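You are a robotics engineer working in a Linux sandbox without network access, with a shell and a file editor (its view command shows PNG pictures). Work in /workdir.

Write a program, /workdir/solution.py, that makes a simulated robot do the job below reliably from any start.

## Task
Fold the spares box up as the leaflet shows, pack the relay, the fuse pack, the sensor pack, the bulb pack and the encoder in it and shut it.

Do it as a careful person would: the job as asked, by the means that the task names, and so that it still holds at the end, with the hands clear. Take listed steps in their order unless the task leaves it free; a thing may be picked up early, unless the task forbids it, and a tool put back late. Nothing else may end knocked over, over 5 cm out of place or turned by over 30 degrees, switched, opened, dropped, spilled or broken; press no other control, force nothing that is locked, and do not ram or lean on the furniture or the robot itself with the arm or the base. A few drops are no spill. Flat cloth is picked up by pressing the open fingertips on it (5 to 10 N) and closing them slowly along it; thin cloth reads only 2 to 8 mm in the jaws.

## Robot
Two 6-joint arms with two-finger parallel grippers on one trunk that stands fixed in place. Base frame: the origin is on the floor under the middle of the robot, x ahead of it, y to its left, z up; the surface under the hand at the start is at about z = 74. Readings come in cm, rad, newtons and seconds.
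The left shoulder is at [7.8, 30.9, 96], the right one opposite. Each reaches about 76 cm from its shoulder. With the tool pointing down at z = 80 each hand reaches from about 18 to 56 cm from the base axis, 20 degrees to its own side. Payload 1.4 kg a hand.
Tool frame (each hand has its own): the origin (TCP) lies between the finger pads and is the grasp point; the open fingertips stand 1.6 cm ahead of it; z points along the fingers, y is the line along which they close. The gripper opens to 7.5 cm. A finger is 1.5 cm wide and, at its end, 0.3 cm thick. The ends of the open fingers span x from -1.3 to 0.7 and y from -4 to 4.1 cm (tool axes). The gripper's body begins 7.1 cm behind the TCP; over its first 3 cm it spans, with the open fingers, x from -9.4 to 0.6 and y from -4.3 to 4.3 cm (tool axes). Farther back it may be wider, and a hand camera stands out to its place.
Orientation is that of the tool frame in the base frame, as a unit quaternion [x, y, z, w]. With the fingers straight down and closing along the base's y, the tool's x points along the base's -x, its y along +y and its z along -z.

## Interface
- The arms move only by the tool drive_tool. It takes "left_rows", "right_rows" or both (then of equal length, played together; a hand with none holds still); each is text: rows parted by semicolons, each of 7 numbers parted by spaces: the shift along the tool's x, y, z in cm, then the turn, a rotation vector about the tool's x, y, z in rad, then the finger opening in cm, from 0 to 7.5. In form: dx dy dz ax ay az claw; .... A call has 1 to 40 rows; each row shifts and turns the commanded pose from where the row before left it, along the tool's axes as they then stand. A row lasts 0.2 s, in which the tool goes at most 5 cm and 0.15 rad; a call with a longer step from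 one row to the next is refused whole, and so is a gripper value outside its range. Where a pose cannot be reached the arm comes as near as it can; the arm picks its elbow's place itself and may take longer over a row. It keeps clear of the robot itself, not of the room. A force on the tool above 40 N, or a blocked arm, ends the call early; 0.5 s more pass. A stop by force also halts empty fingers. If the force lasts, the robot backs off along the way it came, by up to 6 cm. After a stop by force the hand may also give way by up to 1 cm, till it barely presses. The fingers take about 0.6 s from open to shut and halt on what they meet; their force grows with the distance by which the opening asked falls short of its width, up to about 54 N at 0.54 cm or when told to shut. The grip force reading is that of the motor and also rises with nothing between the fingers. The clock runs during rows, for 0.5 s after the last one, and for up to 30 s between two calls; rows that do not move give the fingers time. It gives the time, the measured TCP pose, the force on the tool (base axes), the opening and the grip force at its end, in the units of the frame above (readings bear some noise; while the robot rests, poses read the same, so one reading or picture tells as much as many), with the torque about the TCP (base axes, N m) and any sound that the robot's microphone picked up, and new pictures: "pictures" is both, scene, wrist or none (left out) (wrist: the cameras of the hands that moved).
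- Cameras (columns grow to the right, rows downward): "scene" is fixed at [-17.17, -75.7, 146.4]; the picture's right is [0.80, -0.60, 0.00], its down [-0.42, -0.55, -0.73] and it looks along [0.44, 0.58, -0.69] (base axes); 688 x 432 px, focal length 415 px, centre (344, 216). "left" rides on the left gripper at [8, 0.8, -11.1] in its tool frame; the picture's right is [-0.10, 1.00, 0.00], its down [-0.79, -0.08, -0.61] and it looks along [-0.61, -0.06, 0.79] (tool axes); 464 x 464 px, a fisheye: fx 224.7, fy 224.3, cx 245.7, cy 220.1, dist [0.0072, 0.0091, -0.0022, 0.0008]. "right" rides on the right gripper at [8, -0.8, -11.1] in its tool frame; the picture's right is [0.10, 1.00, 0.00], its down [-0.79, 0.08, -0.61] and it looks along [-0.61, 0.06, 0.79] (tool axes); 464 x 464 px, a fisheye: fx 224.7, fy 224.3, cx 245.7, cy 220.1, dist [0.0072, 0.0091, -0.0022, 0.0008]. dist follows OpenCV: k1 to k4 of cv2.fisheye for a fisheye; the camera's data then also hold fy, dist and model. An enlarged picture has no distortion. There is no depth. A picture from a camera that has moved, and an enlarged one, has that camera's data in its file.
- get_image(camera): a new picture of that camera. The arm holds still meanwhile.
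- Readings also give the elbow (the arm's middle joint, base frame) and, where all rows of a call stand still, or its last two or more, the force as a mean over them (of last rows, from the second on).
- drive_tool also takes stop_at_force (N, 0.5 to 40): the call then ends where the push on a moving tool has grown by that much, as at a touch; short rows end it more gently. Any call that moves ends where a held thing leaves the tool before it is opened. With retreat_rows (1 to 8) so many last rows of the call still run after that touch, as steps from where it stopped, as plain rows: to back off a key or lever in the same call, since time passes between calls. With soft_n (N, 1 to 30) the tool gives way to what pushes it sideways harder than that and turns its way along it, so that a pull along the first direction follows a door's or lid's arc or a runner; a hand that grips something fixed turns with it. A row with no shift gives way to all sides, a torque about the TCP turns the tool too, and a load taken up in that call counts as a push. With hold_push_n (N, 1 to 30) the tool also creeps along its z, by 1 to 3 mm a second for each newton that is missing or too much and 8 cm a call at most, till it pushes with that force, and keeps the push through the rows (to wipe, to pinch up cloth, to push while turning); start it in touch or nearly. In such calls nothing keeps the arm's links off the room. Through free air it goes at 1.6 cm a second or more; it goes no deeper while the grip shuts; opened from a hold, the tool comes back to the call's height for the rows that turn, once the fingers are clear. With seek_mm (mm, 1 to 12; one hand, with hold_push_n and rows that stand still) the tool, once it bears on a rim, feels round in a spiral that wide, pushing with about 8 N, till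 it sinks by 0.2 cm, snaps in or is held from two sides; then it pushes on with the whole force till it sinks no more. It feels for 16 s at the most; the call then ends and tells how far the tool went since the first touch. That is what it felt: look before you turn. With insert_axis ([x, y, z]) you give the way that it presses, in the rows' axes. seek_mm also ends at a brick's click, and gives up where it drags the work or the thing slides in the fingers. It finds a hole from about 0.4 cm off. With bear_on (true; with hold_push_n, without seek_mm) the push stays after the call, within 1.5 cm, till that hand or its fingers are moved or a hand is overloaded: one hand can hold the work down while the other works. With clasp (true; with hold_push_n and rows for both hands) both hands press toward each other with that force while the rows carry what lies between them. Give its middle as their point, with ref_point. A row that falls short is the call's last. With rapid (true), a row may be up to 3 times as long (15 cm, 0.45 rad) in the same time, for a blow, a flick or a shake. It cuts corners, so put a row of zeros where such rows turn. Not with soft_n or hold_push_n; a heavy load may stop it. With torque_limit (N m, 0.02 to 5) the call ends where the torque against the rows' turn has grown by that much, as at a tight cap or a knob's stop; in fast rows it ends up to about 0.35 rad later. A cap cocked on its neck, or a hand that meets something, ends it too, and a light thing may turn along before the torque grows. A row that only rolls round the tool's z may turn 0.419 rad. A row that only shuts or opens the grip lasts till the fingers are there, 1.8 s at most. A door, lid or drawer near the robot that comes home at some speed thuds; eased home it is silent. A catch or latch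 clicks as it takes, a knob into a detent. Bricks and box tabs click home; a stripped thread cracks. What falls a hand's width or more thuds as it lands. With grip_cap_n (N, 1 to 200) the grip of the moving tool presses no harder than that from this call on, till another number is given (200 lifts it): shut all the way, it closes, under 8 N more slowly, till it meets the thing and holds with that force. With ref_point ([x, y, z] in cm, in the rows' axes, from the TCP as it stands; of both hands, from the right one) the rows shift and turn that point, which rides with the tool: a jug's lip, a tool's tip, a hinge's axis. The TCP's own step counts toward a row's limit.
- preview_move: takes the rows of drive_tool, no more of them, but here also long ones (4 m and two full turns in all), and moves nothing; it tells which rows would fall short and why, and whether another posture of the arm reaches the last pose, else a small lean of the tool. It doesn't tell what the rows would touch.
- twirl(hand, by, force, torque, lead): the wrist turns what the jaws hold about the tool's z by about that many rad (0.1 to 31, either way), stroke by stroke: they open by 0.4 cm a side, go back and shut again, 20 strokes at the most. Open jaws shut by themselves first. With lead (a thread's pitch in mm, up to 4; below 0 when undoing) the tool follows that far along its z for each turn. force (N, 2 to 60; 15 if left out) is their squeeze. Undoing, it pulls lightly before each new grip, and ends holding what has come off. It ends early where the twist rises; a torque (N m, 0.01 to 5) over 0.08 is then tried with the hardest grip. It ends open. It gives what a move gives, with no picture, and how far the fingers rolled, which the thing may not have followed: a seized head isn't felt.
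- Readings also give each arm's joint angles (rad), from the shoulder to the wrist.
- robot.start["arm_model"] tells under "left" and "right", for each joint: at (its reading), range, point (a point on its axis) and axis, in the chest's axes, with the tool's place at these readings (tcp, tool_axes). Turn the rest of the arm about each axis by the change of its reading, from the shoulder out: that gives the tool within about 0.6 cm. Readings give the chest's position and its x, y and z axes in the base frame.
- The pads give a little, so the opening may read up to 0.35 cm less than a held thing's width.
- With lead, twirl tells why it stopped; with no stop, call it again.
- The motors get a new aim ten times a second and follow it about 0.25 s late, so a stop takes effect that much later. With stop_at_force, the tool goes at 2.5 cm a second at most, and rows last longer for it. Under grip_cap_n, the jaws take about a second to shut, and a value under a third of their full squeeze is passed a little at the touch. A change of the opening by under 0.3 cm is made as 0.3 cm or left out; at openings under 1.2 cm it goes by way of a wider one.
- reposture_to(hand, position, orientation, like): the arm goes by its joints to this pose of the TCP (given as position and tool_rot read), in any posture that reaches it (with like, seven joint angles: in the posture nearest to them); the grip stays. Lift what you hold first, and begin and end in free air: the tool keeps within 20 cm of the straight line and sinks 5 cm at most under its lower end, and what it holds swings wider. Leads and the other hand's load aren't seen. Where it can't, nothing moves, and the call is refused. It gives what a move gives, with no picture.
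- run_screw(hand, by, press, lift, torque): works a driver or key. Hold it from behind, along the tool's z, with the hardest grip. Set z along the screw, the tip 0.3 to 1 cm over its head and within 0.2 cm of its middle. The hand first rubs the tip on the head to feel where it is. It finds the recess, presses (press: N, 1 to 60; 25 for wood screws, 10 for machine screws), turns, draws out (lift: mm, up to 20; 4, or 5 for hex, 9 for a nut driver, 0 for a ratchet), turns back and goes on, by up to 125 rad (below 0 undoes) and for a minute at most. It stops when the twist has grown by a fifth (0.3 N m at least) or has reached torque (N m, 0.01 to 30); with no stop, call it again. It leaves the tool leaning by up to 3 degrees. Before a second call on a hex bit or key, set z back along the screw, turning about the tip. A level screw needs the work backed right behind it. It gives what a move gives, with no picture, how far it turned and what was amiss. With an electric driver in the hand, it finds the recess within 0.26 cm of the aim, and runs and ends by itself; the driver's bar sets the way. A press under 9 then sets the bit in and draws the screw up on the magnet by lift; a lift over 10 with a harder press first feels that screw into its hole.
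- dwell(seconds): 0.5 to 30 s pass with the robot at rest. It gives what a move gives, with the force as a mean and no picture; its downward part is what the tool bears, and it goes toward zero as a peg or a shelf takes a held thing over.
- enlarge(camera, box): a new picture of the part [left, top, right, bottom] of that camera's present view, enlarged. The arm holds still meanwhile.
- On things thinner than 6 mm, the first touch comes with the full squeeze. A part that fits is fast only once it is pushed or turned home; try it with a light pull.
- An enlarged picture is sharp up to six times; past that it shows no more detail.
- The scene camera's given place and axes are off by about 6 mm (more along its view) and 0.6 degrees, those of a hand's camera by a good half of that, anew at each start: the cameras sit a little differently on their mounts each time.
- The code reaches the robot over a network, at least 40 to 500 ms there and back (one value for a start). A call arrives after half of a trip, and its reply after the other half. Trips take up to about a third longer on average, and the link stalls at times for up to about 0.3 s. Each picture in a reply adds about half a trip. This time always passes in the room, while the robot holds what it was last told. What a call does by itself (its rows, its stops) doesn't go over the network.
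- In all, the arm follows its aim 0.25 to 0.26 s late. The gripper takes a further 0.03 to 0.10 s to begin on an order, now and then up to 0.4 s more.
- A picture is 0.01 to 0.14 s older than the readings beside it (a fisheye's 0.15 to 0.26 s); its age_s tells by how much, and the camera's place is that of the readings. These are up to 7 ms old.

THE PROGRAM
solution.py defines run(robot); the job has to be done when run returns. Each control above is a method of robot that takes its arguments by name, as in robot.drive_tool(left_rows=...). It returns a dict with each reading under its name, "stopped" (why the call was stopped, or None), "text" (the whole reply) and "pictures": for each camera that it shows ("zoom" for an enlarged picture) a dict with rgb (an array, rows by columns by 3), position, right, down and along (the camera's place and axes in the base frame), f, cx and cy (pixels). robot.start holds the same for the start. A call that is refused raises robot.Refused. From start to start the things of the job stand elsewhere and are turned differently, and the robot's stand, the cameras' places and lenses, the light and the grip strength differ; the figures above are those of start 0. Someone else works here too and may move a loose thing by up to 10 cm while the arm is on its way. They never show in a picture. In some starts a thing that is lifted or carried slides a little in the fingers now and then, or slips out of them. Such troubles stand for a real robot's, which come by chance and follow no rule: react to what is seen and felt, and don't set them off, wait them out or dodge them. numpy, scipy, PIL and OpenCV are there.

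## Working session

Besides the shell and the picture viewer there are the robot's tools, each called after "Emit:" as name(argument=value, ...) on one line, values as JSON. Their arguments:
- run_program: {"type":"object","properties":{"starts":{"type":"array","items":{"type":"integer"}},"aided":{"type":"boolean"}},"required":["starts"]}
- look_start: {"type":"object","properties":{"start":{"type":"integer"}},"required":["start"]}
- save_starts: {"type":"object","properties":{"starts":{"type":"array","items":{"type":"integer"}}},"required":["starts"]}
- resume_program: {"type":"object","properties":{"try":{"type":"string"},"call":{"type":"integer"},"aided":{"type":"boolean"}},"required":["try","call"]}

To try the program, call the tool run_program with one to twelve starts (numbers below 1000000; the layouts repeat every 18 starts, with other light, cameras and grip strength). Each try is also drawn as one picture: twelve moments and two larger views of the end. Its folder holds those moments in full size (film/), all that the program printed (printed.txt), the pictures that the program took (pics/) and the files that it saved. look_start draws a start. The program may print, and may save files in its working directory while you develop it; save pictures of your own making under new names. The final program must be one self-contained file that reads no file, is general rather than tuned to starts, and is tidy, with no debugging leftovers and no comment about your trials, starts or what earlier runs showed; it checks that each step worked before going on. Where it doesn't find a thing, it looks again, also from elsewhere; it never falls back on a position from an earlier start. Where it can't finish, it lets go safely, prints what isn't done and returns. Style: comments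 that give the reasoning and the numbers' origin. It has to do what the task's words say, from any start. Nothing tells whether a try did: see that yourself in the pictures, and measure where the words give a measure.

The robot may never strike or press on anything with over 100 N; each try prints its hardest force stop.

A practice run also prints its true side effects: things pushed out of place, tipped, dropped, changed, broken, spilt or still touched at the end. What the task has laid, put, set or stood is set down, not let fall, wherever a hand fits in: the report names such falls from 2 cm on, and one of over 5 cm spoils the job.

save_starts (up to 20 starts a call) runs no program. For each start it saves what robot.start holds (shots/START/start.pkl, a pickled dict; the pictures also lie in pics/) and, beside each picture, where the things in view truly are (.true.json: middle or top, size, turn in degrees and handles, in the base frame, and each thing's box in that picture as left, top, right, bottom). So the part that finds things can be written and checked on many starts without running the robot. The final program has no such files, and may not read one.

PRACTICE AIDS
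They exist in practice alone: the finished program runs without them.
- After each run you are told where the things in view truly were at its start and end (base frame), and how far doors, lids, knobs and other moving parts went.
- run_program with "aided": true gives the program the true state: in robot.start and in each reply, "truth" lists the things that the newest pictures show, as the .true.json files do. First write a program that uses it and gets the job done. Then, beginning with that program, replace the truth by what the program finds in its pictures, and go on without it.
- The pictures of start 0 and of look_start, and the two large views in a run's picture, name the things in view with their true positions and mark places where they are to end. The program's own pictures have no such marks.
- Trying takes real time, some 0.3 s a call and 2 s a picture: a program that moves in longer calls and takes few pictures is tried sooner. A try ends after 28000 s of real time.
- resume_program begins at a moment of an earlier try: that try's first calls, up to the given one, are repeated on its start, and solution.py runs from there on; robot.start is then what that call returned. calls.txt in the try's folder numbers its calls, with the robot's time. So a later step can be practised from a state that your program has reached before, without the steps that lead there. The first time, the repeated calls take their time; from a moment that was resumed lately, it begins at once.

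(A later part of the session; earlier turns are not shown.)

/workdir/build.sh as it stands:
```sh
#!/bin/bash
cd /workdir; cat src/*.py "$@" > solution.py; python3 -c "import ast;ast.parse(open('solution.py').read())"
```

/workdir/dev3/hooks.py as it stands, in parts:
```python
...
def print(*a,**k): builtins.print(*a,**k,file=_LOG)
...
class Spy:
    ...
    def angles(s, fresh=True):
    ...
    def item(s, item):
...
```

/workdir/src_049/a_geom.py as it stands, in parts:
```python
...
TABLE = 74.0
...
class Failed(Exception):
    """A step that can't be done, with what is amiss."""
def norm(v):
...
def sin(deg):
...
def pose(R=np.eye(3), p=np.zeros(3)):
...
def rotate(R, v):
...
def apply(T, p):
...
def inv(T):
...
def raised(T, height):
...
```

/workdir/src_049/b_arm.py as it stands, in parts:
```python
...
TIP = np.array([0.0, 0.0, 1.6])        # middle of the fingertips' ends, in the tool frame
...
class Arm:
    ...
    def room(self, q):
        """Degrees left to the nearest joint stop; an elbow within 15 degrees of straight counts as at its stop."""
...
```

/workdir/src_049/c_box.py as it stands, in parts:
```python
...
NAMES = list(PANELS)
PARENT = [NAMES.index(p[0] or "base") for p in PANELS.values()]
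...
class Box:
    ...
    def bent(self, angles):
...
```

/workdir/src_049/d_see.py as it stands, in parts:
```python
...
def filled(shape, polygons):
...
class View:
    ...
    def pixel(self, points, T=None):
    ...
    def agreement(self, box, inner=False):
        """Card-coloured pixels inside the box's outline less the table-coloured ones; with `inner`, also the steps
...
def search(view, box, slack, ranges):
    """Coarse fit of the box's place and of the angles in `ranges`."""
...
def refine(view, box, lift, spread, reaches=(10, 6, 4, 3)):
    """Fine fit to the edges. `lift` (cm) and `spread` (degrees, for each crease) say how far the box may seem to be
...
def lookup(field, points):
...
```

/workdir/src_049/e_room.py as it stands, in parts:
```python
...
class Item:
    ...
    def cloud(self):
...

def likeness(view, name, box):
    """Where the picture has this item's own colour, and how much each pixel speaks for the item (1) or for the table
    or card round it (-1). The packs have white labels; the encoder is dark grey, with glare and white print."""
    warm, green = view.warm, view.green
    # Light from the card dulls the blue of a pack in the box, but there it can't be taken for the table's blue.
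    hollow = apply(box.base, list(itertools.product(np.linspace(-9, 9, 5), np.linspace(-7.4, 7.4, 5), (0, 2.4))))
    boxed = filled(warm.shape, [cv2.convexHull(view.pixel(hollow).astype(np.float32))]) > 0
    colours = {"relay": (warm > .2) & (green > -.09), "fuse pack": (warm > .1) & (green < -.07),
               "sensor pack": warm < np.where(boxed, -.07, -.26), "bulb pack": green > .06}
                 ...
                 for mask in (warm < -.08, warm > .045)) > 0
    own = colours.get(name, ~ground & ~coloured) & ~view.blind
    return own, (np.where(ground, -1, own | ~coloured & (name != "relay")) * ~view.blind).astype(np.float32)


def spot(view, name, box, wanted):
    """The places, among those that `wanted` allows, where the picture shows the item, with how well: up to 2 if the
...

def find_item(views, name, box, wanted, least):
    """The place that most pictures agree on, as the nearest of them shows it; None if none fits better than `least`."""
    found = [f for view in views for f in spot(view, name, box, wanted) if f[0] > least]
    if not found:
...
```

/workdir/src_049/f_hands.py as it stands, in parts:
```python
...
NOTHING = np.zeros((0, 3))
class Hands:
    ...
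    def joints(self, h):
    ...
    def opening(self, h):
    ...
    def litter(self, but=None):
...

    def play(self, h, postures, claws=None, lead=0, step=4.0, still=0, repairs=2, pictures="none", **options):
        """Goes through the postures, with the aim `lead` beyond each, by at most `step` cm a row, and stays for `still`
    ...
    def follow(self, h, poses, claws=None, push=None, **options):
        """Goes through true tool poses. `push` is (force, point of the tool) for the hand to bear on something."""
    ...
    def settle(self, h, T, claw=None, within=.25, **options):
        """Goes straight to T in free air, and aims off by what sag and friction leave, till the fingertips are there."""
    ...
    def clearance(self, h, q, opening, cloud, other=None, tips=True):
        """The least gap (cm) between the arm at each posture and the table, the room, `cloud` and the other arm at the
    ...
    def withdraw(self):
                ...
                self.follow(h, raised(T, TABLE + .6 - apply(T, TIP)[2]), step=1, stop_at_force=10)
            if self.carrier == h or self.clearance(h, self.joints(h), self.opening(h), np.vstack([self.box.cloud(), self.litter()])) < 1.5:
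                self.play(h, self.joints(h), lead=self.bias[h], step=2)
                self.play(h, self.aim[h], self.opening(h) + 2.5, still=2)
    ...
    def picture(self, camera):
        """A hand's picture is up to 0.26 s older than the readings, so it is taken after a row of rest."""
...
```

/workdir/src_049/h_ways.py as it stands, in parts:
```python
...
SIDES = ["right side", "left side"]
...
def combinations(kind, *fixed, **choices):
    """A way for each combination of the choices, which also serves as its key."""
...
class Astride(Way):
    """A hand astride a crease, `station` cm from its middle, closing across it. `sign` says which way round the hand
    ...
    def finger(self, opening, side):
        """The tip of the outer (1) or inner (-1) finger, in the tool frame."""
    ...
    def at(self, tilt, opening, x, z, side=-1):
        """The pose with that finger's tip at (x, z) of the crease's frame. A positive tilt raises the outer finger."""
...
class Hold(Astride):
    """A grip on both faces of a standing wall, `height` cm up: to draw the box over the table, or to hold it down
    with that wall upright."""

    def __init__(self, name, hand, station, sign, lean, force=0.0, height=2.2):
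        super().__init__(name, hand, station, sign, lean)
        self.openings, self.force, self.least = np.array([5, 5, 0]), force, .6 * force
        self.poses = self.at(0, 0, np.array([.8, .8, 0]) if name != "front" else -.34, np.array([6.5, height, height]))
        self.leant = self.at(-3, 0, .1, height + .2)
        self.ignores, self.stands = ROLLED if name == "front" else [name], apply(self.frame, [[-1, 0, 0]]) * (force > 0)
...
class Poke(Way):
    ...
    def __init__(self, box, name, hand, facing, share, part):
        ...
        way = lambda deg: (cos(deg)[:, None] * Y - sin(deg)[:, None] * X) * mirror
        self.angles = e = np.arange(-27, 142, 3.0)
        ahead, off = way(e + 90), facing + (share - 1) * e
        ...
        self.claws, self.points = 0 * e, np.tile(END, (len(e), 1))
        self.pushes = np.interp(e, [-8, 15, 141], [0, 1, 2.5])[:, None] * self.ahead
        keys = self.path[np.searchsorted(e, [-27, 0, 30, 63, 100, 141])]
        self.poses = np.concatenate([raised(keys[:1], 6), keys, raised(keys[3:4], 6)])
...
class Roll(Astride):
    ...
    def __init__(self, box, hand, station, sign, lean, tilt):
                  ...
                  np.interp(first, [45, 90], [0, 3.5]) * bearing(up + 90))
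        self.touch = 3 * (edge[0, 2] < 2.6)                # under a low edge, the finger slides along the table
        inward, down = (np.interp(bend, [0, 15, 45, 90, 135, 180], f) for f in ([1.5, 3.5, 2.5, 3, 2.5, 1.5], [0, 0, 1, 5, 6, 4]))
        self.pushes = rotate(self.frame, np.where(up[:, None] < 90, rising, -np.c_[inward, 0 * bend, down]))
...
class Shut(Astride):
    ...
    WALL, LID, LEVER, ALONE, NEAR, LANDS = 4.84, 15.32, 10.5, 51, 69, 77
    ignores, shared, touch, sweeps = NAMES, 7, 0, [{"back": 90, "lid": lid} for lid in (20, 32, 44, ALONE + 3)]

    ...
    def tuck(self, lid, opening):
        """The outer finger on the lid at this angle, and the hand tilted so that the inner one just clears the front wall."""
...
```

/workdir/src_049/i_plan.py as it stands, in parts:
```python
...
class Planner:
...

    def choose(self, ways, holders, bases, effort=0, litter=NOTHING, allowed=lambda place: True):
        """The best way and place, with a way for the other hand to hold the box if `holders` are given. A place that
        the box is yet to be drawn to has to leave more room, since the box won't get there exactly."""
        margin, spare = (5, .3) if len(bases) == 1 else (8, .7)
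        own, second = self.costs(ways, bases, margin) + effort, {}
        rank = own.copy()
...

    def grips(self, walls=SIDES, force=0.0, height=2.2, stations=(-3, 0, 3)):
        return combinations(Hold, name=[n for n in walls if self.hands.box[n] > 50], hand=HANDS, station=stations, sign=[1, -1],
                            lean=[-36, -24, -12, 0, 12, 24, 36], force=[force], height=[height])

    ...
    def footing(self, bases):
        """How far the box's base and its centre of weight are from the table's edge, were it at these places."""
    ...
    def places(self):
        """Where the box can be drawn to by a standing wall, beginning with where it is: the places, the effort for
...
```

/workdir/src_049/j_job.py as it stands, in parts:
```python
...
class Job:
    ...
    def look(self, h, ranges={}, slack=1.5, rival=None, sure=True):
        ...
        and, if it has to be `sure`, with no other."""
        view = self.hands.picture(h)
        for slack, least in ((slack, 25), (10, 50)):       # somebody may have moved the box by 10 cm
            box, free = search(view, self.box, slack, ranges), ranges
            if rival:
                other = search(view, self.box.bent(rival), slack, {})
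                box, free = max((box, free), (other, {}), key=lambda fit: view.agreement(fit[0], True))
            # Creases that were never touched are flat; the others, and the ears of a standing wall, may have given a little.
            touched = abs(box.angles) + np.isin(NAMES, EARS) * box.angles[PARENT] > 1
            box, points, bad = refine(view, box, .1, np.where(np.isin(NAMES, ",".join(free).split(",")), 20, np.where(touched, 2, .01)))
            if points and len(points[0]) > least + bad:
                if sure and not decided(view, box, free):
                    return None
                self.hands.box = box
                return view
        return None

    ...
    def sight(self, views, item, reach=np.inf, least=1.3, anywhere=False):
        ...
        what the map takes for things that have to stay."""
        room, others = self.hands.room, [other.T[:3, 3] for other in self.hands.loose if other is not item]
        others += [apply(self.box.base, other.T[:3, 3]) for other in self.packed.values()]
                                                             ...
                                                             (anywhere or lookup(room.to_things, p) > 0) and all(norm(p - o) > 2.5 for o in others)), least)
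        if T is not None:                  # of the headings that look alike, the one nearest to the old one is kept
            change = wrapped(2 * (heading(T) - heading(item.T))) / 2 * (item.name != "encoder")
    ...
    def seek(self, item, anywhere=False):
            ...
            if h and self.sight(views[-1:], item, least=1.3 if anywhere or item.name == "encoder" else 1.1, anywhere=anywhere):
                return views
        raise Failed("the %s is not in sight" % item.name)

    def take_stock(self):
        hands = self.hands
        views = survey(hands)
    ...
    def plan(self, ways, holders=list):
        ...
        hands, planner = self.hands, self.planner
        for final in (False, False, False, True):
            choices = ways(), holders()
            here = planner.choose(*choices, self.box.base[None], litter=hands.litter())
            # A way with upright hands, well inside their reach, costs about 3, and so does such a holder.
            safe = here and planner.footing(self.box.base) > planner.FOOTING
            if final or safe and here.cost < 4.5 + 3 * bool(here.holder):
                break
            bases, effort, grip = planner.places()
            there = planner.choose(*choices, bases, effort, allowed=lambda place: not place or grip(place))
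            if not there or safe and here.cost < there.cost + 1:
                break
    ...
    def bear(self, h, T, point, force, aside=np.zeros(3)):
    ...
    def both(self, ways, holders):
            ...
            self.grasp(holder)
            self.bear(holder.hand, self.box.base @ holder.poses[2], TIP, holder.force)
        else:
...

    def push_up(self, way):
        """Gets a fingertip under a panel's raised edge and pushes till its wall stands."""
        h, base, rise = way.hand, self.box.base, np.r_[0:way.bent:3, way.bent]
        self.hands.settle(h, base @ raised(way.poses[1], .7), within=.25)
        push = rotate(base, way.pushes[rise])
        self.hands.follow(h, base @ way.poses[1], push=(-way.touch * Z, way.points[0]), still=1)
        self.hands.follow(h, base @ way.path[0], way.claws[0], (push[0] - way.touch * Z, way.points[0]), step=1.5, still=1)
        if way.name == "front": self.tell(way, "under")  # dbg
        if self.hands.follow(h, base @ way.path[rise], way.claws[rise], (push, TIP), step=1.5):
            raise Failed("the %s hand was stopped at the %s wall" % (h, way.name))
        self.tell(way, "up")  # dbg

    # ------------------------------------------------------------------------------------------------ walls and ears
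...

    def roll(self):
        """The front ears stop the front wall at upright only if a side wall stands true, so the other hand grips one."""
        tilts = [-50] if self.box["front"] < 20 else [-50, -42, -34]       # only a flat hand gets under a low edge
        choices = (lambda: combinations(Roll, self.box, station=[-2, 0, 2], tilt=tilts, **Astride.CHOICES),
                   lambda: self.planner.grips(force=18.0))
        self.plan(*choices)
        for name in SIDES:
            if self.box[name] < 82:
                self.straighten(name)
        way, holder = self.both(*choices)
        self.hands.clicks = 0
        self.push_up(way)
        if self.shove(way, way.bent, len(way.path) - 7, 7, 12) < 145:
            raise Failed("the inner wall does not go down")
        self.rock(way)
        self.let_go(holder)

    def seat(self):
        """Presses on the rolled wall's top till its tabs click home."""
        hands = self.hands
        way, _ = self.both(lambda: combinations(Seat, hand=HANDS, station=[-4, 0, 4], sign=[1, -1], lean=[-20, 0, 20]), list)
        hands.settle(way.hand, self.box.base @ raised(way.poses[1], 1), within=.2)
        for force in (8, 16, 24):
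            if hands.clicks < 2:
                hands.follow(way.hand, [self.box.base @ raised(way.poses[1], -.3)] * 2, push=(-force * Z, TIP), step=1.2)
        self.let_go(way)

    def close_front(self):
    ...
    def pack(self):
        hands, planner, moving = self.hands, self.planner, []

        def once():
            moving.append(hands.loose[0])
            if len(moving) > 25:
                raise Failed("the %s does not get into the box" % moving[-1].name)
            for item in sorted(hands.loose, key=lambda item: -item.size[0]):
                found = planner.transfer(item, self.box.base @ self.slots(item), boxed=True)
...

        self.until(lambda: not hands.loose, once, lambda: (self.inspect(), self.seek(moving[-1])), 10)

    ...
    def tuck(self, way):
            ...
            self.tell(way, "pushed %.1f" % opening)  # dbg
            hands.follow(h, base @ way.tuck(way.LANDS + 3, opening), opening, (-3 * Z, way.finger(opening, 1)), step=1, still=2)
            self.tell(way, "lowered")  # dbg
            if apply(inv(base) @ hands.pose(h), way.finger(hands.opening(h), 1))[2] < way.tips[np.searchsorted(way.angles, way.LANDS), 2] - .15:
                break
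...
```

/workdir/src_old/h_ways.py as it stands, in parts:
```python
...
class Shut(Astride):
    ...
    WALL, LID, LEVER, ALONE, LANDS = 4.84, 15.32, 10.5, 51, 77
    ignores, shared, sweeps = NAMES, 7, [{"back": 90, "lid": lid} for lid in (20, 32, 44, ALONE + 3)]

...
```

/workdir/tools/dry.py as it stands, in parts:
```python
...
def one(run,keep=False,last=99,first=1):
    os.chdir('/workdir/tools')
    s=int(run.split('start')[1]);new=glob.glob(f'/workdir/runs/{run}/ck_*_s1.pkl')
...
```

```bash
cd /workdir/tools && cat > /tmp/e1.py <<'EOF'
import sys; sys.path.insert(0,'/workdir/tools')
from ed import *
# ---- ways
sub('h_ways.py','''    with that wall upright."""

    def __init__(self, name, hand, station, sign, lean, force=0.0, height=2.2):
        super().__init__(name, hand, station, sign, lean)
        self.openings, self.force, self.least = np.array([5, 5, 0]), force, .6 * force
        self.poses = self.at(0, 0, np.array([.8, .8, 0]) if name != "front" else -.34, np.array([6.5, height, height]))
''','''    with that wall upright. If there is a `sway`, a last pose leans the wall out by that many degrees."""

    def __init__(self, name, hand, station, sign, lean, force=0.0, height=2.2, sway=0):
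        super().__init__(name, hand, station, sign, lean)
        self.openings, self.force, self.least = np.array([5, 5, 0, 0][:3 + bool(sway)]), force, .6 * force
        out = np.array([.8, .8, 0, height * sin(sway)]) if name != "front" else -.34
        self.poses = self.at([0, 0, 0, -sway], 0, out, np.array([6.5, height, height, height]))[:len(self.openings)]
''')
sub('h_ways.py','np.arange(-27, 142, 3.0)','np.arange(-27, 151, 3.0)')
sub('h_ways.py','np.interp(e, [-8, 15, 141], [0, 1, 2.5])','np.interp(e, [-8, 15, 150], [0, 1, 2.6])')
sub('h_ways.py','[-27, 0, 30, 63, 100, 141]','[-27, 0, 30, 63, 105, 150]')
sub('h_ways.py','''        self.touch = 3 * (edge[0, 2] < 2.6)                # under a low edge, the finger slides along the table
''','')
sub('h_ways.py','ignores, shared, touch, sweeps = NAMES, 7, 0, [','ignores, shared, sweeps = NAMES, 7, [')
# ---- planner
sub('i_plan.py','def grips(self, walls=SIDES, force=0.0, height=2.2, stations=(-3, 0, 3)):','def grips(self, walls=SIDES, force=0.0, height=2.2, stations=(-3, 0, 3), sway=0):')
sub('i_plan.py','force=[force], height=[height])','force=[force], height=[height], sway=[sway])')
sub('i_plan.py','''    def choose(self, ways, holders, bases, effort=0, litter=NOTHING, allowed=lambda place: True):
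        """The best way and place, with a way for the other hand to hold the box if `holders` are given. A place that
        the box is yet to be drawn to has to leave more room, since the box won't get there exactly."""
        margin, spare = (5, .3) if len(bases) == 1 else (8, .7)
''','''    def choose(self, ways, holders, bases, effort=0, litter=NOTHING, allowed=lambda place: True, spare=.3):
        """The best way and place that leave `spare` cm of room, with a way for the other hand to hold the box if
        `holders` are given."""
        margin = 3.5 + 6 * spare           # at the arm's reach, a cm is some 6 degrees at the wrist
''')
sub('j_job.py','''        for final in (False, False, False, True):
            choices = ways(), holders()
            here = planner.choose(*choices, self.box.base[None], litter=hands.litter())
            # A way with upright hands, well inside their reach, costs about 3, and so does such a holder.
            safe = here and planner.footing(self.box.base) > planner.FOOTING
            if final or safe and here.cost < 4.5 + 3 * bool(here.holder):
                break
            bases, effort, grip = planner.places()
            there = planner.choose(*choices, bases, effort, allowed=lambda place: not place or grip(place))
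''','''        for draws in range(4):
            choices = ways(), holders()
            # The balls that wrap the hand are a little generous, so once the box has been moved a tight way will do.
            here = first(planner.choose(*choices, self.box.base[None], litter=hands.litter(), spare=spare) for spare in (.3, -.1)[:1 + draws])
            # A way with upright hands, well inside their reach, costs about 3, and so does such a holder.
            safe = here and planner.footing(self.box.base) > planner.FOOTING
            if draws == 3 or safe and here.cost < 4.5 + 3 * bool(here.holder):
                break
            # The box won't get to a new place exactly, so that has to leave more room; more still if it has missed one.
            bases, effort, grip = planner.places()
            there = first(planner.choose(*choices, bases, effort, allowed=lambda place: not place or grip(place), spare=spare)
                          for spare in (1.2, .7)[bool(here or not draws):])
''')
# ---- roll
sub('j_job.py','''    def push_up(self, way):
        """Gets a fingertip under a panel's raised edge and pushes till its wall stands."""
        h, base, rise = way.hand, self.box.base, np.r_[0:way.bent:3, way.bent]
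        self.hands.settle(h, base @ raised(way.poses[1], .7), within=.25)
        push = rotate(base, way.pushes[rise])
        self.hands.follow(h, base @ way.poses[1], push=(-way.touch * Z, way.points[0]), still=1)
        self.hands.follow(h, base @ way.path[0], way.claws[0], (push[0] - way.touch * Z, way.points[0]), step=1.5, still=1)
        if way.name == "front": self.tell(way, "under")  # dbg
        if self.hands.follow(h, base @ way.path[rise], way.claws[rise], (push, TIP), step=1.5):
            raise Failed("the %s hand was stopped at the %s wall" % (h, way.name))
        self.tell(way, "up")  # dbg
''','''    def get_under(self, way):
        """Gets a fingertip under a panel's raised edge."""
        h, base = way.hand, self.box.base
        self.hands.settle(h, base @ raised(way.poses[1], .7), within=.25)
        self.hands.follow(h, base @ way.poses[1], still=1)
        self.hands.follow(h, base @ way.path[0], way.claws[0], (rotate(base, way.pushes[0]), way.points[0]), step=1.5, still=1)
        if way.name == "front": self.tell(way, "under")  # dbg

    def push_up(self, way, first, last):
        """Pushes a wall up by the panel beyond it, along this part of the way's path."""
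        base, rise = self.box.base, np.r_[first:last:3, last]
        if self.hands.follow(way.hand, base @ way.path[rise], way.claws[rise], (rotate(base, way.pushes[rise]), TIP), step=1.5):
            raise Failed("the %s hand was stopped at the %s wall" % (way.hand, way.name))
        self.tell(way, "up")  # dbg
''')
sub('j_job.py','''                self.push_up(way)
                if self.shove(way, way.bent, alone''','''                self.get_under(way)
                self.push_up(way, 0, way.bent)
                if self.shove(way, way.bent, alone''')
between('j_job.py','    def roll(self):','    def seat(self):','''    def roll(self):
        """The front ears stop the front wall at upright only if a side wall stands true, so the other hand grips one.
        But an ear that stands out a little over the flat wall would lock it by friction. So till the wall is 18 degrees
        short of upright, that hand leans its side out, which lifts the ear's tip to where the wall can push it in."""
        hands = self.hands
        tilts = [-50] if self.box["front"] < 20 else [-50, -42, -34]       # only a flat hand gets under a low edge
        choices = (lambda: combinations(Roll, self.box, station=[-2, 0, 2], tilt=tilts, **Astride.CHOICES),
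                   lambda: self.planner.grips(force=18.0, sway=11))
        self.plan(*choices)
        for name in SIDES:
            if self.box[name] < 82:
                self.straighten(name)
        way, holder = self.both(*choices)
        hands.clicks, steep = 0, max(way.bent - 6, 0)
        self.get_under(way)
        for stance, part in ((3, (0, steep)), (2, (steep, way.bent))):
            hands.follow(holder.hand, self.box.base @ holder.poses[stance], push=(-holder.borne * Z, TIP), step=1.2)
            self.tell(holder, "holder")  # dbg
            self.push_up(way, *part)
        if apply(inv(self.box.base @ way.frame) @ hands.pose(way.hand), way.points[way.bent])[0] > -.7:
            raise Failed("the front wall does not come up")
        if self.shove(way, way.bent, len(way.path) - 7, 7, 12) < 145:
            raise Failed("the inner wall does not go down")
        self.rock(way)
        self.let_go(holder)

''')
sub('j_job.py','''            self.bear(holder.hand, self.box.base @ holder.poses[2], TIP, holder.force)''','''            holder.borne = self.bear(holder.hand, self.box.base @ holder.poses[2], TIP, holder.force)''')
# ---- hands
sub('f_hands.py','still=0, repairs=2,','still=0, repairs=8,')
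sub('f_hands.py','''            if self.carrier == h or self.clearance(h, self.joints(h), self.opening(h), np.vstack([self.box.cloud(), self.litter()])) < 1.5:
''','''            # The box may not be where it is thought to be, so a hand that is low or has a grip counts as near it, too.
            near = self.clearance(h, self.joints(h), self.opening(h), np.vstack([self.box.cloud(), self.litter()])) < 1.5
            if near or apply(self.pose(h), TIP)[2] < TABLE + 12 or self.opening(h) > self.claw[h] + .1:
''')
# ---- encoder
sub('e_room.py','def likeness(view, name, box):','def likeness(view, name, box, others):')
sub('e_room.py','''The packs have white labels; the encoder is dark grey, with glare and white print."""''','''The packs have white labels; the encoder is dark grey, with glare and white print, so it
    is not looked for where the `others` (the other items' points) are."""''')
sub('e_room.py','''    hollow = apply(box.base, list(itertools.product(np.linspace(-9, 9, 5), np.linspace(-7.4, 7.4, 5), (0, 2.4))))
    boxed = filled(warm.shape, [cv2.convexHull(view.pixel(hollow).astype(np.float32))]) > 0
''','''    covered = lambda clouds: filled(warm.shape, [cv2.convexHull(view.pixel(cloud).astype(np.float32)) for cloud in clouds]) > 0
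    boxed = covered([apply(box.base, list(itertools.product(np.linspace(-9, 9, 5), np.linspace(-7.4, 7.4, 5), (0, 2.4))))])
''')
sub('e_room.py','''    own = colours.get(name, ~ground & ~coloured) & ~view.blind
    return own, (np.where(ground, -1, own | ~coloured & (name != "relay")) * ~view.blind).astype(np.float32)
''','''    shown = ~view.blind & ~(covered(others if name == "encoder" else []) & ~ground)
    own = colours.get(name, ~ground & ~coloured) & shown
    return own, (np.where(ground, -1, own | ~coloured & (name != "relay")) * shown).astype(np.float32)
''')
sub('e_room.py','def spot(view, name, box, wanted):','def spot(view, name, box, others, wanted):')
sub('e_room.py','likeness(view, name, box)\n','likeness(view, name, box, others)\n')
sub('e_room.py','def find_item(views, name, box, wanted, least):','def find_item(views, name, box, others, wanted, least):')
sub('e_room.py','spot(view, name, box, wanted) if','spot(view, name, box, others, wanted) if')
between('j_job.py','        room, others = self.hands.room, [other.T','        if T is not None:                  # of the headings','''        room, others = self.hands.room, [other.cloud() for other in self.hands.loose if other is not item]
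        others += [apply(self.box.base, other.cloud()) for other in self.packed.values()]
        wanted = lambda p: (norm(p - item.T[:3, 3]) < reach and lookup(room.inland, p) > -1 and (anywhere or lookup(room.to_things, p) > 0)
                            and all(norm((p - cloud.mean(0))[:2]) > 2.5 for cloud in others))
        T = find_item(views, item.name, self.box, others, wanted, least)
''')
sub('j_job.py','''hands, planner, moving = self.hands, self.planner, []

        def once():
            moving.append(hands.loose[0])''','''hands, planner, moving, lost = self.hands, self.planner, [], []

        def review():
            self.inspect()
            try:
                self.seek(moving[-1])
            except Failed:                 # it may have fallen behind another item, so those go first
                lost.append(moving[-1])

        def once():
            moving.append(hands.loose[0])''')
sub('j_job.py','key=lambda item: -item.size[0]):','key=lambda item: (lost.count(item), -item.size[0])):')
sub('j_job.py','once, lambda: (self.inspect(), self.seek(moving[-1])), 10)','once, review, 10)')
# ---- look
between('j_job.py','        view = self.hands.picture(h)\n        for slack, least','            if points and len(points[0]) > least + bad:','''        view = self.hands.picture(h)

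        def fit(box, free, slack):
            box = search(view, box, slack, free)
            # Creases that were never touched are flat; the others, and the ears of a standing wall, may have given a little.
            touched = abs(box.angles) + np.isin(NAMES, EARS) * box.angles[PARENT] > 1
            fine, points, bad = refine(view, box, .1, np.where(np.isin(NAMES, ",".join(free).split(",")), 20, np.where(touched, 2, .01)))
            good = len(points[0]) if points else 0
            # Brown print on a leaflet passes for card by its colour, so the edges count too, each like 20 pixels.
            return view.agreement(box, True) + 20 * (good - 3 * bad), good - bad, fine, free

        for slack, least in ((slack, 25), (10, 50)):       # somebody may have moved the box by 10 cm
            fits = [fit(self.box, ranges, slack)] + ([fit(self.box.bent(rival), {}, slack)] if rival else [])
            _, support, box, free = max(fits, key=lambda result: result[0])
''')
sub('j_job.py','            if points and len(points[0]) > least + bad:','            if support > least:')
# ---- tuck
sub('j_job.py','''hands.follow(h, base @ way.tuck(way.LANDS + 3, opening), opening, (-3 * Z, way.finger(opening, 1)), step=1, still=2)''','''hands.follow(h, base @ way.tuck(way.LANDS + 6, opening), opening, (-3 * Z, way.finger(opening, 1)), step=1, still=2)''')
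sub('j_job.py','way.LANDS), 2] - .15:','way.LANDS), 2] - .05:')
EOF
python3 /tmp/e1.py; cd /workdir; cat src/a_geom.py | sed -n 1,109p; grep -n "find_item\|likeness\|spot(" src/*.py
```

```text
import itertools
import re
from collections import Counter, namedtuple

import cv2
import numpy as np
from scipy import ndimage
from scipy.optimize import least_squares
from scipy.spatial import cKDTree
from scipy.spatial.distance import cdist
from scipy.spatial.transform import Rotation

# ---------------------------------------------------------------------------------------------------- geometry
# Lengths are in cm and angles in degrees, except joint angles (rad). Poses are 4 x 4 matrices, or stacks of them.
X, Y, Z = np.eye(3)
TABLE = 74.0
HANDS = ("left", "right")
OTHER = {"left": "right", "right": "left"}


class Failed(Exception):
    """A step that can't be done, with what is amiss."""


def norm(v):
    return np.linalg.norm(v, axis=-1)


def unit(v):
    return np.asarray(v, float) / norm(v)[..., None]


def cos(deg):
    return np.cos(np.radians(deg))


def sin(deg):
    return np.sin(np.radians(deg))


def atan(y, x):
    return np.degrees(np.arctan2(y, x))


def turn(axis, deg):
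    k = np.cross(np.eye(3), unit(axis)[..., None, :])
    deg = np.asarray(deg, float)[..., None, None]
    return np.eye(3) + sin(deg) * k + (1 - cos(deg)) * (k @ k)


def spin(rotvec):
    return Rotation.from_rotvec(rotvec).as_matrix()


def rotvec(R):
    return Rotation.from_matrix(R).as_rotvec()


def pose(R=np.eye(3), p=np.zeros(3)):
    T = np.zeros(np.broadcast_shapes(np.shape(R)[:-2], np.shape(p)[:-1]) + (4, 4))
    T[..., :3, :3], T[..., :3, 3], T[..., 3, 3] = R, p, 1
    return T


def rotate(R, v):
    return (R[..., :3, :3] @ np.asarray(v, float)[..., None])[..., 0]


def apply(T, p):
    return rotate(T, p) + T[..., :3, 3]


def inv(T):
    R = np.swapaxes(T[..., :3, :3], -1, -2)
    return pose(R, -rotate(R, T[..., :3, 3]))


def placed(R, at, point):
    """The pose with rotation R that puts its own `point` at `at`."""
    return pose(R, np.asarray(at, float) - rotate(R, point))


def about(point, axis, deg):
    return placed(turn(axis, deg), point, point)


def blend(A, B, t):
    t = np.asarray(t, float)[..., None]
    return pose(A[:3, :3] @ spin(t * rotvec(A[:3, :3].T @ B[:3, :3])), A[:3, 3] + t * (B[:3, 3] - A[:3, 3]))


def frame(z, x):
    """The rotation with this z axis whose x axis is as near to `x` as can be."""
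    z = unit(z)
    x = unit(x - z * (x * z).sum(-1, keepdims=True))
    return np.stack([x, np.cross(z, x), z + 0 * x], -1)


def raised(T, height):
    return pose(p=height * Z) @ T


def heading(T):
    return atan(T[..., 1, 0], T[..., 0, 0])


def wrapped(deg):
    return (deg + 180) % 360 - 180

src/e_room.py:24:def likeness(view, name, box, others):
src/e_room.py:44:def spot(view, name, box, others, wanted):
src/e_room.py:47:    own, fits = likeness(view, name, box, others)
src/e_room.py:79:def find_item(views, name, box, others, wanted, least):
src/e_room.py:81:    found = [f for view in views for f in spot(view, name, box, others, wanted) if f[0] > least]
src/j_job.py:86:        T = find_item(views, item.name, self.box, others, wanted, least)
```

```bash
cd /workdir/tools && cat > /tmp/e2.py <<'EOF'
import sys; sys.path.insert(0,'/workdir/tools')
from ed import *
sub('a_geom.py','''def norm(v):''','''def first_of(results):
    return next(filter(None, results), None)


def norm(v):''')
sub('j_job.py','here = first(planner','here = first_of(planner')
sub('j_job.py','''there = first(planner.choose(*choices, bases, effort, allowed=lambda place: not place or grip(place), spare=spare)
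                          for''','''there = first_of(planner.choose(*choices, bases, effort, allowed=lambda place: not place or grip(place), spare=spare)
                             for''')
sub('i_plan.py','margin = 3.5 + 6 * spare           # at the arm\'s reach, a cm is some 6 degrees at the wrist','margin = 3 + 7 * spare             # near the end of the reach, a cm moves a joint by some 7 degrees')
sub('j_job.py','holder.borne = self.bear','holder.force = self.bear')
between('j_job.py','        hands.clicks, steep = 0','        if apply(inv(self.box.base @ way.frame) @ hands.pose(way.hand), way.points[way.bent])','''        hands.clicks, steep = 0, max(way.bent - 6, 0)
        hands.follow(holder.hand, self.box.base @ holder.poses[3], push=(-holder.force * Z, TIP), step=1.2)
        self.tell(holder, "swayed")  # dbg
        self.get_under(way)
        self.push_up(way, 0, steep)
        hands.follow(holder.hand, self.box.base @ holder.poses[2], push=(-holder.force * Z, TIP), step=1.2)
        self.tell(holder, "righted")  # dbg
        self.push_up(way, steep, way.bent)
''')
EOF
python3 /tmp/e2.py; cd /workdir; ./build.sh dev3/hooks.py; cat tools/dry.py | head -80; cat tools/t9.py; ls runs | tail -30
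```

```text
"""dry run with a fake robot: python3 dry.py RUN... (old survey runs) or new checkpoints"""
from common import *
import os,sys,io,builtins,traceback
import i2
from multiprocessing import Pool
src=''.join(open(f).read() for f in sorted(glob.glob('/workdir/src/*.py')))+open('/workdir/dev3/hooks.py').read()
open('/tmp/dry_solution.py','w').write(src)
def one(run,keep=False,last=99,first=1):
    os.chdir('/workdir/tools')
    s=int(run.split('start')[1]);new=glob.glob(f'/workdir/runs/{run}/ck_*_s1.pkl')
    if not new: V,blank,s,arms=i2.views(run)
    os.makedirs(f'/tmp/dry/{run}',exist_ok=True);os.chdir(f'/tmp/dry/{run}')
    g={};exec(compile(src,'/tmp/dry_solution.py','exec'),g);G=type('G',(),g);pr=g['print']
    class Refused(Exception): pass
    class Fake:
        def __init__(f): f.start=start(s);f.Refused=Refused;f.t=0;f.cpu=time.process_time();f.maxcpu=0
        def tick(f,dt):
            c=time.process_time()-f.cpu;f.maxcpu=max(f.maxcpu,c);f.t+=dt+.3+min(c,30);f.cpu=time.process_time()
            if c>8: pr('      CPU %.0f'%c)
            return dict(time_s=f.t,stopped=None,text='')
        def drive_tool(f,left_rows=None,right_rows=None,**k):
            r=np.array([[float(v) for v in row.split()] for row in (left_rows or right_rows).split(';')])
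            assert len(r)<=40 and np.isfinite(r).all() and G.norm(r[:,:3]).max()<=5 and G.norm(r[:,3:6]).max()<=.15 and 0<=r[:,6].min() and r[:,6].max()<=7.5,(r,)
            return f.tick(.2*len(r)+.5)
        def reposture_to(f,**k): return f.tick(1.5)
        def dwell(f,seconds): return f.tick(seconds)
    fake=Fake();spy=G.Spy(fake)
    if new:
        job=G.revive(pickle.load(open(new[0],'rb')),spy);H=job.hands
        if not hasattr(H.room,'to_doubt'):
            import ck
            V=ck.survey_views(run)[1];os.chdir(f'/tmp/dry/{run}')
            for v in V: v.__class__=G.View
            H.room=G.Room(V,H.box,H.loose)
    else:
        job=G.Job(spy);H=job.hands
        for h in G.HANDS: H.arm[h].cal=arms[h].cal
        H.box=G.Box(blank.base)
        V=[(lambda v:(v.__setattr__('__class__',G.View),v)[1])(v) for v in V]
        H.room=G.Room(V,H.box)
        for name in G.SIZES:
            item=G.Item(name,G.pose(p=G.apply(H.box.base,-20*G.Y)))
            if not job.sight(V,item,anywhere=True): pr('NOT FOUND',name);continue
            H.loose.append(item)
        H.room=G.Room(V,H.box,H.loose)
    T=truth0(s)
    for i in H.loose: pr(i.name,i.T[:2,3],T.get(i.name,{}).get('centre'))
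    pr('box',H.box.base[:2,3],G.heading(H.box.base))
    def setq(h,q): H.now[h+'_joint angles']=np.insert(q*H.arm[h].sign+H.arm[h].zero,2,0)
    state=dict(width=.3,angles={})
    for h in G.HANDS: H.bias[h]*=0
    play=H.play
    def fplay(h,postures,claws=None,lead=0,**k):
        k.pop('pictures',0)
        q=np.reshape(postures,(-1,6))
        if H.arm[h].room(q).min()<-3: pr('      ROOM %.0f'%H.arm[h].room(q).min(),traceback.extract_stack(limit=4)[0].name,traceback.extract_stack(limit=4)[1].name)
        play(h,postures,claws,lead,**k)
        if not np.array_equal(q[-1],aim0[h]) or True:
            if postures is not prev[h]: setq(h,np.clip(q[-1],H.arm[h].low,H.arm[h].high))
        prev[h]=H.aim[h]
        H.now[h+'_opening']=max(H.claw[h],state['width'])
    aim0=dict(H.aim);prev=dict(H.aim);H.play=fplay
    H.picture=lambda h:(fake.tick(1),None)[1]
    def look(h,ranges={},slack=1.5,rival=None,sure=True):
        fake.tick(2);H.box=H.box.bent(state['angles']);state['angles']={};return True
    job.look=look;job.notice=lambda v:None;job.sight=lambda *a,**k:True
    def after(name,f):
        old=getattr(job,name)
        def new(*a,**k):
            r=old(*a,**k);f(*a,**k);return r
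        setattr(job,name,new)
    after('lift',lambda way,force:state['angles'].update({'top':12,'inner':12} if way.name=='top' else {way.name:36}))
    after('hook',lambda way,force,last:state['angles'].update({way.name:(88 if way.angle>70 else 84) if last>149 else 81}))
    after('rock',lambda way:state['angles'].update(dict.fromkeys(G.FRONT[:3]+G.SIDES+G.EARS[2:],90)))
    after('seat',lambda:setattr(H,'clicks',2))
    carry=job.carry
    def fcarry(item,way,*a,**k):
        state['width']=way.width
        try: carry(item,way,*a,**k)
        finally: state['width']=.3
from ck import *
import ck
def view(job,run,f,blur=0):
    p=pic('/workdir/runs/%s/pics/%s.png'%(run,f));cam=f.split('_')[1]
    if blur: p['rgb']=cv2.GaussianBlur(p['rgb'],(0,0),blur)
    a=job.hands.arm[cam];cal=a.cal;a.cal=0*cal;q=a.solve(camera_pose(p)@inv(a.mount));a.cal=cal
    c,r=a.balls(q,OPEN);return View(p,a.camera(q),c,r+.5)
def names(run,lo,hi): return [os.path.basename(f)[:-4] for f in sorted(glob.glob('/workdir/runs/%s/pics/*.png'%run)) if lo<=int(os.path.basename(f)[:3])<=hi and 'scene' not in f]
if __name__=='__main__':
  for run,tag,lo,hi in (('048_start3','s7',505,620),('048_start4','s7',735,900),('048_start6','s6',612,625)):
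    job=job_at(run,tag);box=job.box
    print(run,names(run,lo,hi))
    for f in names(run,lo,hi):
        out=''
        for blur in (0,1.0,1.4):
            v=view(job,run,f,blur)
            for n in SIZES:
                r=spot(v,n,box,lambda p:(abs(apply(inv(box.base),p)[:2])<(9,8)).all())
                out+=' %4s'%('%.1f'%max(x[0] for x in r)+'*'*(len(r)-1) if r else '-')
            out+=' |'
        print(f.ljust(10),out)
045_start9
046_start17
047_start0
047_start10
047_start12
047_start13
047_start14
047_start15
047_start16
047_start17
047_start2
047_start5
047_start7
047_start9
048_start1
048_start3
048_start4
048_start6
049_start0
049_start1
049_start10
049_start11
049_start12
049_start2
049_start4
049_start5
049_start6
049_start7
049_start8
049_start9Traceback (most recent call last):
  File "/tmp/e2.py", line 9, in <module>
    sub('j_job.py','''there = first(planner.choose(*choices, bases, effort, allowed=lambda place: not place or grip(place), spare=spare)
    ~~~^^^^^^^^^^^^^^^^^^^^^^^^^^^^^^^^^^^^^^^^^^^^^^^^^^^^^^^^^^^^^^^^^^^^^^^^^^^^^^^^^^^^^^^^^^^^^^^^^^^^^^^^^^^^^^^^^^^^^^^^^^^^^^^^^
                              for''','''there = first_of(planner.choose(*choices, bases, effort, allowed=lambda place: not place or grip(place), spare=spare)
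                              ^^^^^^^^^^^^^^^^^^^^^^^^^^^^^^^^^^^^^^^^^^^^^^^^^^^^^^^^^^^^^^^^^^^^^^^^^^^^^^^^^^^^^^^^^^^^^^^^^^^^^^^^^^^^^^^^^^^^^^^^^^^^^^^
                                 for''')
                                 ^^^^^^^
  File "/workdir/tools/ed.py", line 2, in sub
    f='/workdir/src/'+f;s=open(f).read();assert s.count(a)>=1,(f,a[:60]);open(f,'w').write(s.replace(a,b))
                                                ^^^^^^^^^^^^^
AssertionError: ('/workdir/src/j_job.py', 'there = first(planner.choose(*choices, bases, effort, allowe')
```

```bash
cd /workdir/tools && python3 - <<'EOF'
s=open('/tmp/e2.py').read()
i=s.index("sub('a_geom.py'");j=s.index("sub('i_plan.py'")
s=s[:i]+"sub('j_job.py','''spare=spare)\n                          for''','''spare=spare)\n                             for''')\n"+s[j:]
exec(s)
EOF
cd /workdir; ./build.sh dev3/hooks.py; sed -n 80,120p tools/dry.py; export OMP_NUM_THREADS=1 OPENBLAS_NUM_THREADS=1; cd tools; cat > /tmp/t13.py <<'EOF'
import sys; sys.path.insert(0,'/workdir/tools')
from t9 import *
run='049_start5';job=job_at(run,'s6')
log=open('/workdir/runs/%s/log.txt'%run).read()
print([ (i.name,i.T[:2,3].round(1)) for i in job.hands.loose])
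print('\n'.join(l[:200] for l in log[log.index('===== packing'):].split('\n') if re.search('carry|put off|FAILED|seen off|rake',l)))
EOF
python3 /tmp/t13.py
```

```text
        finally: state['width']=.3
    job.carry=fcarry
    def tuck(way):
        for l,o in((way.NEAR+1,6.6),(way.LANDS+3,4)): H.follow(way.hand,H.box.base@way.tuck(l,o),o)
        H.follow(way.hand,H.box.base@[G.raised(way.path[-1],up) for up in (0,2,8)],7.5)
    job.tuck=tuck;job.tell=lambda *a:None
    g['save']=lambda job,tag:pr('CK',tag,'%.0fs'%fake.t) or ims.append(G.room_picture(H,None)[:180,20:260])
    ims=[G.room_picture(H,None)[:180,20:260]]
    if keep and last==1: return G,job
    try: G.proceed(job,first,last);H.retire();out='ok'
    except Exception as e: pr(traceback.format_exc()[-1500:]);out=repr(e)
    if keep: return G,job
    g['_LOG'].close();log=open('log.txt').read();sheet([i[...,::-1] for i in ims],5,'rooms.png',1.5)
    return '%s %s t=%.0f maxcpu %.0f draws %d carries %d rakes %d fails %d room %d'%(run,out[:150],fake.t,fake.maxcpu,log.count('\ndraw'),log.count('\ncarry'),log.count('\nrake'),log.count('FAILED'),log.count('ROOM'))
if __name__=='__main__':
    runs=sys.argv[1:] or i2.RUNS
    for r in Pool(2).imap(one,runs): print(r,flush=True)
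[('sensor pack', array([20.6, 13.9])), ('bulb pack', array([46.2, 16.6])), ('encoder', array([55.1, 16.1])), ('relay', array([57.4, 28.1])), ('fuse pack', array([64.2, 25.3]))]
carry fuse pack ('Carry', 'left', 0, 30, 3) [64.17 25.32] -> [35.01 -7.91]
   seen off by [0.28 0.5 ] 0 at [63.9 24.8] 180 true (64.1, 24.3, 74.9, 0.0, 0, '')
   put off by [0.31 0.49] at [34.5 -7.7] 97 true (34.5, -8.5, 75.2, -81.0, 0, '')
carry bulb pack ('Carry', 'left', 0, 30, 1.6) [46.18 16.63] -> [39.94 -7.04]
   seen off by [-0.05  0.58] -2 at [46.2 17.2] -6 true (46.0, 16.3, 75.0, 172.0, 0, '')
   FAILED the bulb pack has been moved
carry bulb pack ('Carry', 'left', 1, 40, 3) [46.37 16.63] -> [ 40.99 -14.83]
   seen off by [-0.39  0.33] -0 at [46. 17.] -6 true (46.0, 16.3, 75.0, 172.0, 0, '')
   put off by [ 0.37 -1.26] at [ 42.2 -14.3] 94 true (41.3, -14.7, 75.3, 94.0, 0, '')
carry encoder ('Carry', 'left', 0, 15, 3) [55.15 16.08] -> [40.03 -6.57]
   seen off by [-0.    0.09] 0 at [55.1 16.2] 0 true (55.0, 15.5, 75.2, 41.0, 0, '')
   FAILED the left hand was stopped on its way
```

```bash
cd /workdir/tools; export OMP_NUM_THREADS=1 OPENBLAS_NUM_THREADS=1; cat > /tmp/t13.py <<'EOF'
import sys; sys.path.insert(0,'/workdir/tools')
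from t9 import *
run='049_start5';job=job_at(run,'s6')
it={i.name:i for i in job.hands.loose}
for n in ('fuse pack','bulb pack'): job.hands.loose.remove(it[n])
enc=it['encoder'];T0=enc.T
for f in names(run,800,830):
    v=view(job,run,f);enc.T=T0
    others=[i.cloud() for i in job.hands.loose if i is not enc]
    r=spot(v,'encoder',job.box,others,lambda p:True)
    ok=job.sight([v],enc,least=1.3)
    print(f,ok,enc.T[:2,3].round(1),[(round(q,2),T[:2,3].round(1).tolist()) for q,s,T in r])
EOF
python3 /tmp/t13.py; (timeout 500 python3 dry.py 049_start0 049_start9 049_start11 049_start5 048_start3 047_start17 047_start13 047_start15)
```

```text
805_right False [55.1 16.1] [(1.14, [34.8, -7.4]), (1.19, [41.6, -13.6])]
808_left True [ 41.7 -15.3] [(1.35, [41.7, -15.3])]
810_left False [55.1 16.1] []
814_right True [ 41.8 -14.9] [(1.35, [41.8, -14.9])]
816_right False [55.1 16.1] [(1.04, [25.8, 26.0])]
819_left False [55.1 16.1] [(1.19, [22.8, 11.6])]
822_right False [55.1 16.1] [(1.13, [41.6, -15.0])]
825_left False [55.1 16.1] [(1.11, [22.9, 12.1])]
827_left False [55.1 16.1] []
830_right False [55.1 16.1] [(1.15, [34.8, -8.8])]
049_start0 ok t=1296 maxcpu 13 draws 8 carries 9 rakes 0 fails 0 room 0
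049_start9 ok t=1206 maxcpu 11 draws 5 carries 7 rakes 1 fails 0 room 0
049_start11 ok t=1152 maxcpu 6 draws 6 carries 6 rakes 0 fails 0 room 0
049_start5 ok t=1236 maxcpu 8 draws 5 carries 7 rakes 1 fails 0 room 0
048_start3 ok t=1116 maxcpu 9 draws 3 carries 6 rakes 0 fails 0 room 0
047_start17 ok t=1177 maxcpu 21 draws 4 carries 7 rakes 0 fails 0 room 0
047_start13 ok t=1225 maxcpu 13 draws 7 carries 6 rakes 0 fails 0 room 0
047_start15 ok t=1468 maxcpu 13 draws 9 carries 13 rakes 1 fails 4 room 0
```

```bash
cd /workdir/tools; python3 - <<'EOF'
from ed import *
sub('j_job.py','''                return views
        raise Failed("the %s is not in sight" % item.name)''','''                return views
        # One that has fallen may stand on its edge and fit its outline poorly; then it is where most pictures put it.
        if not anywhere and self.sight(views, item, least=1.05):
            return views
        raise Failed("the %s is not in sight" % item.name)''')
EOF
./dl.sh 15 | head -90
```

```text
#### 15
 1 box [ 29.51 -27.28] 151.33821309545175
 1 ===== folding the sides up
 1 (Fold, left side, -5, 49, right, -1, 0) None cost 2.2
 1 (Fold, left side, -5, 42, right, -1, 0) None cost 1.8
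 1   plan: here None there 3.8 (Fold, right side, -5, 42, right, 1, 0)
 1 carry fuse pack (Carry, right, 0, 0, 3) [32.18 -3.45] -> [ 52.5 -52.5]
 1 draw (Hold, left side, right, 3, -1, 0, 0.0, 2.2, 0) [ 35.  -27.5] 145
 1 (Fold, right side, -5, 42, right, 1, 0) None cost 2.1
 1 (Fold, right side, -2.5, 42, right, 1, 0) None cost 1.5
 1 ===== turning the ears in
 1 (Poke, left back ear, right, 0, 0.33, 1) (Press, (4, -4, 0.15), left, 30, 0, -45) cost 5.9
 1   plan: here None there 6.8 (Poke, right front ear, left, 150, 0, 1)
 1 carry sensor pack (Carry, right, 0, 0, 3) [42.11 -0.73] -> [ 42.5 -57.5]
 1       CPU 9
 1 carry encoder (Carry, right, 0, 0, 3) [32.15  3.73] -> [ 50. -45.]
 1 draw (Hold, right side, right, -3, 1, 0, 0.0, 2.2, 0) [ 41.  -12.5] 152
 1 (Poke, right front ear, left, 150, 0, 1) (Press, (-4, 4, 0.15), right, 0, 0, 45) cost 3.5
 1 (Poke, right back ear, right, -60, 0, 0.35) (Press, (4, -4, 0.15), left, 15, -32, 0) cost 6.5
 1   plan: here None there 8.0 (Poke, left front ear, left, -30, 0, 1)
 1 carry bulb pack (Carry, right, 1, -30, 3) [20.93  5.87] -> [ 22.5 -57.5]
 1       CPU 13
 4    FAILED the relay cant be got out of the way
 1   plan: here None there 7.1 (Poke, left front ear, left, -30, 0, 1)
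 1 carry encoder (Carry, right, 0, 0, 1.6) [ 49.99 -44.99] -> [ 32.5 -57.5]
 1 draw (Hold, right side, right, 3, 1, 0, 0.0, 2.2, 0) [ 35.  -12.5] -152
 1 (Poke, left front ear, left, -30, 0, 1) (Press, (4, 4, 0.15), right, 0, 0, 45) cost 3.9
 1 ===== raising the front wall and locking it over the ears
 1   plan: here None there 4.3 (Fold, top, 0, 49, right, 1, -15)
 1 draw (Hold, right side, right, 3, 1, 0, 0.0, 2.2, 0) [ 39.5 -17.5] -166
 1 (Fold, top, 0, 49, right, 1, -15) None cost 3.6
 1   plan: here None there 5.9 (Roll, 0, -50, left, 1, -30)
 1 carry encoder (Carry, right, 0, 0, 1.6) [ 32.49 -57.49] -> [25.   7.5]
 1 draw (Hold, left side, right, 3, -1, 0, 0.0, 2.2, 0) [ 32.  -22.5] 145
 2 (Roll, 0, -50, left, 1, -30) (Hold, left side, right, 3, -1, 36, 18.0, 2.2, 11) cost 4.0
 1 (Hold, front, 0, 18.0, right, 1, 0) None cost 0.8
 1 (Seat, right, 4, 1, 0) None cost 1.0
 1 ===== folding the lids wings and flap up
 1   plan: here None there 2.2 (Fold, flap, -5, 49, right, -1, 0)
 1 carry bulb pack (Carry, right, 0, -30, 1.6) [ 22.5  -57.49] -> [ 52.5 -37.5]
 1       CPU 13
 1 draw (Hold, left side, right, -3, -1, 0, 0.0, 2.2, 0) [ 32.  -17.5] 166
 1 (Fold, flap, -5, 49, right, -1, 0) None cost 1.4
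 1 (Fold, flap, -5, 42, right, -1, 0) None cost 1.0
 1   plan: here 6.0 there 3.3 (Fold, left wing, -3.0, 49, right, -1, 0)
 1 draw (Hold, left side, right, 3, -1, 0, 0.0, 2.2, 0) [42.5 -5. ] 145
 1       CPU 10
 1 (Fold, left wing, -3.0, 49, right, -1, 0) None cost 1.6
 1 (Fold, left wing, -3.0, 42, right, -1, 0) None cost 1.4
 1 (Fold, left wing, 0.0, 42, right, -1, -15) None cost 1.8
 1   plan: here None there 2.5 (Fold, right wing, -3.0, 42, right, 1, 0)
 1 draw (Hold, right side, right, 3, 1, 0, 0.0, 2.2, 0) [47. -5.] 145
 1 (Fold, right wing, -3.0, 42, right, 1, 0) None cost 2.0
 1 (Fold, right wing, -1.5, 42, right, 1, 0) None cost 1.4
 1 (Fold, right wing, 0.0, 42, right, 1, 0) None cost 1.6
 1 ===== raising the lid
 1   plan: here None there 4.5 (Raise, right wing, -2, right, 1, 0)
 1 carry bulb pack (Carry, right, 0, 0, 1.6) [ 52.49 -37.5 ] -> [ 35.  -52.5]
 1 draw (Hold, right side, right, 3, 1, 0, 0.0, 2.2, 0) [39.5 -5. ] -166
 1 (Raise, right wing, -2, right, 1, 0) (Hold, left side, left, -4, 1, -12, 16.0, 2.9, 0) cost 2.9
 1 ===== packing the items
 1 (Shut, 2.5, -42, right, -1, 15) (Press, (0, -7.82, 4.85), left, 15, -32, -45) cost 4.6
 1 carry sensor pack (Carry, right, 0, 0, 1.6) [ 42.49 -57.49] -> [35.51 -9.71]
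 1 carry fuse pack (Carry, right, 0, 0, 1.6) [ 52.49 -52.49] -> [40.49 -9.03]
 1 carry bulb pack (Carry, right, 0, 0, 1.6) [ 34.99 -52.49] -> [33.84 -3.02]
 1 carry encoder (Carry, left, 0, 0, 3) [24.99  7.49] -> [38.57 -1.32]
 1 rake relay (Rake, left, 20, -48, 0) [17.52 -9.46]
 1     at [17.5 -9.5] -74 true None
 1     at [ 25.  -14.5] -74 true None
 1 carry relay (Carry, left, 0, 15, 3) [ 24.98 -14.49] -> [43.39 -0.01]
 1 ===== shutting the lid
 1 (Shut, 2.5, -42, right, -1, 15) (Press, (0, -7.82, 4.85), left, 15, -32, -45) cost 4.5
```

```bash
cd /workdir && ./build.sh dev3/hooks.py && rm -rf src_050 && cp -r src src_050
```

```text
(no output)
```

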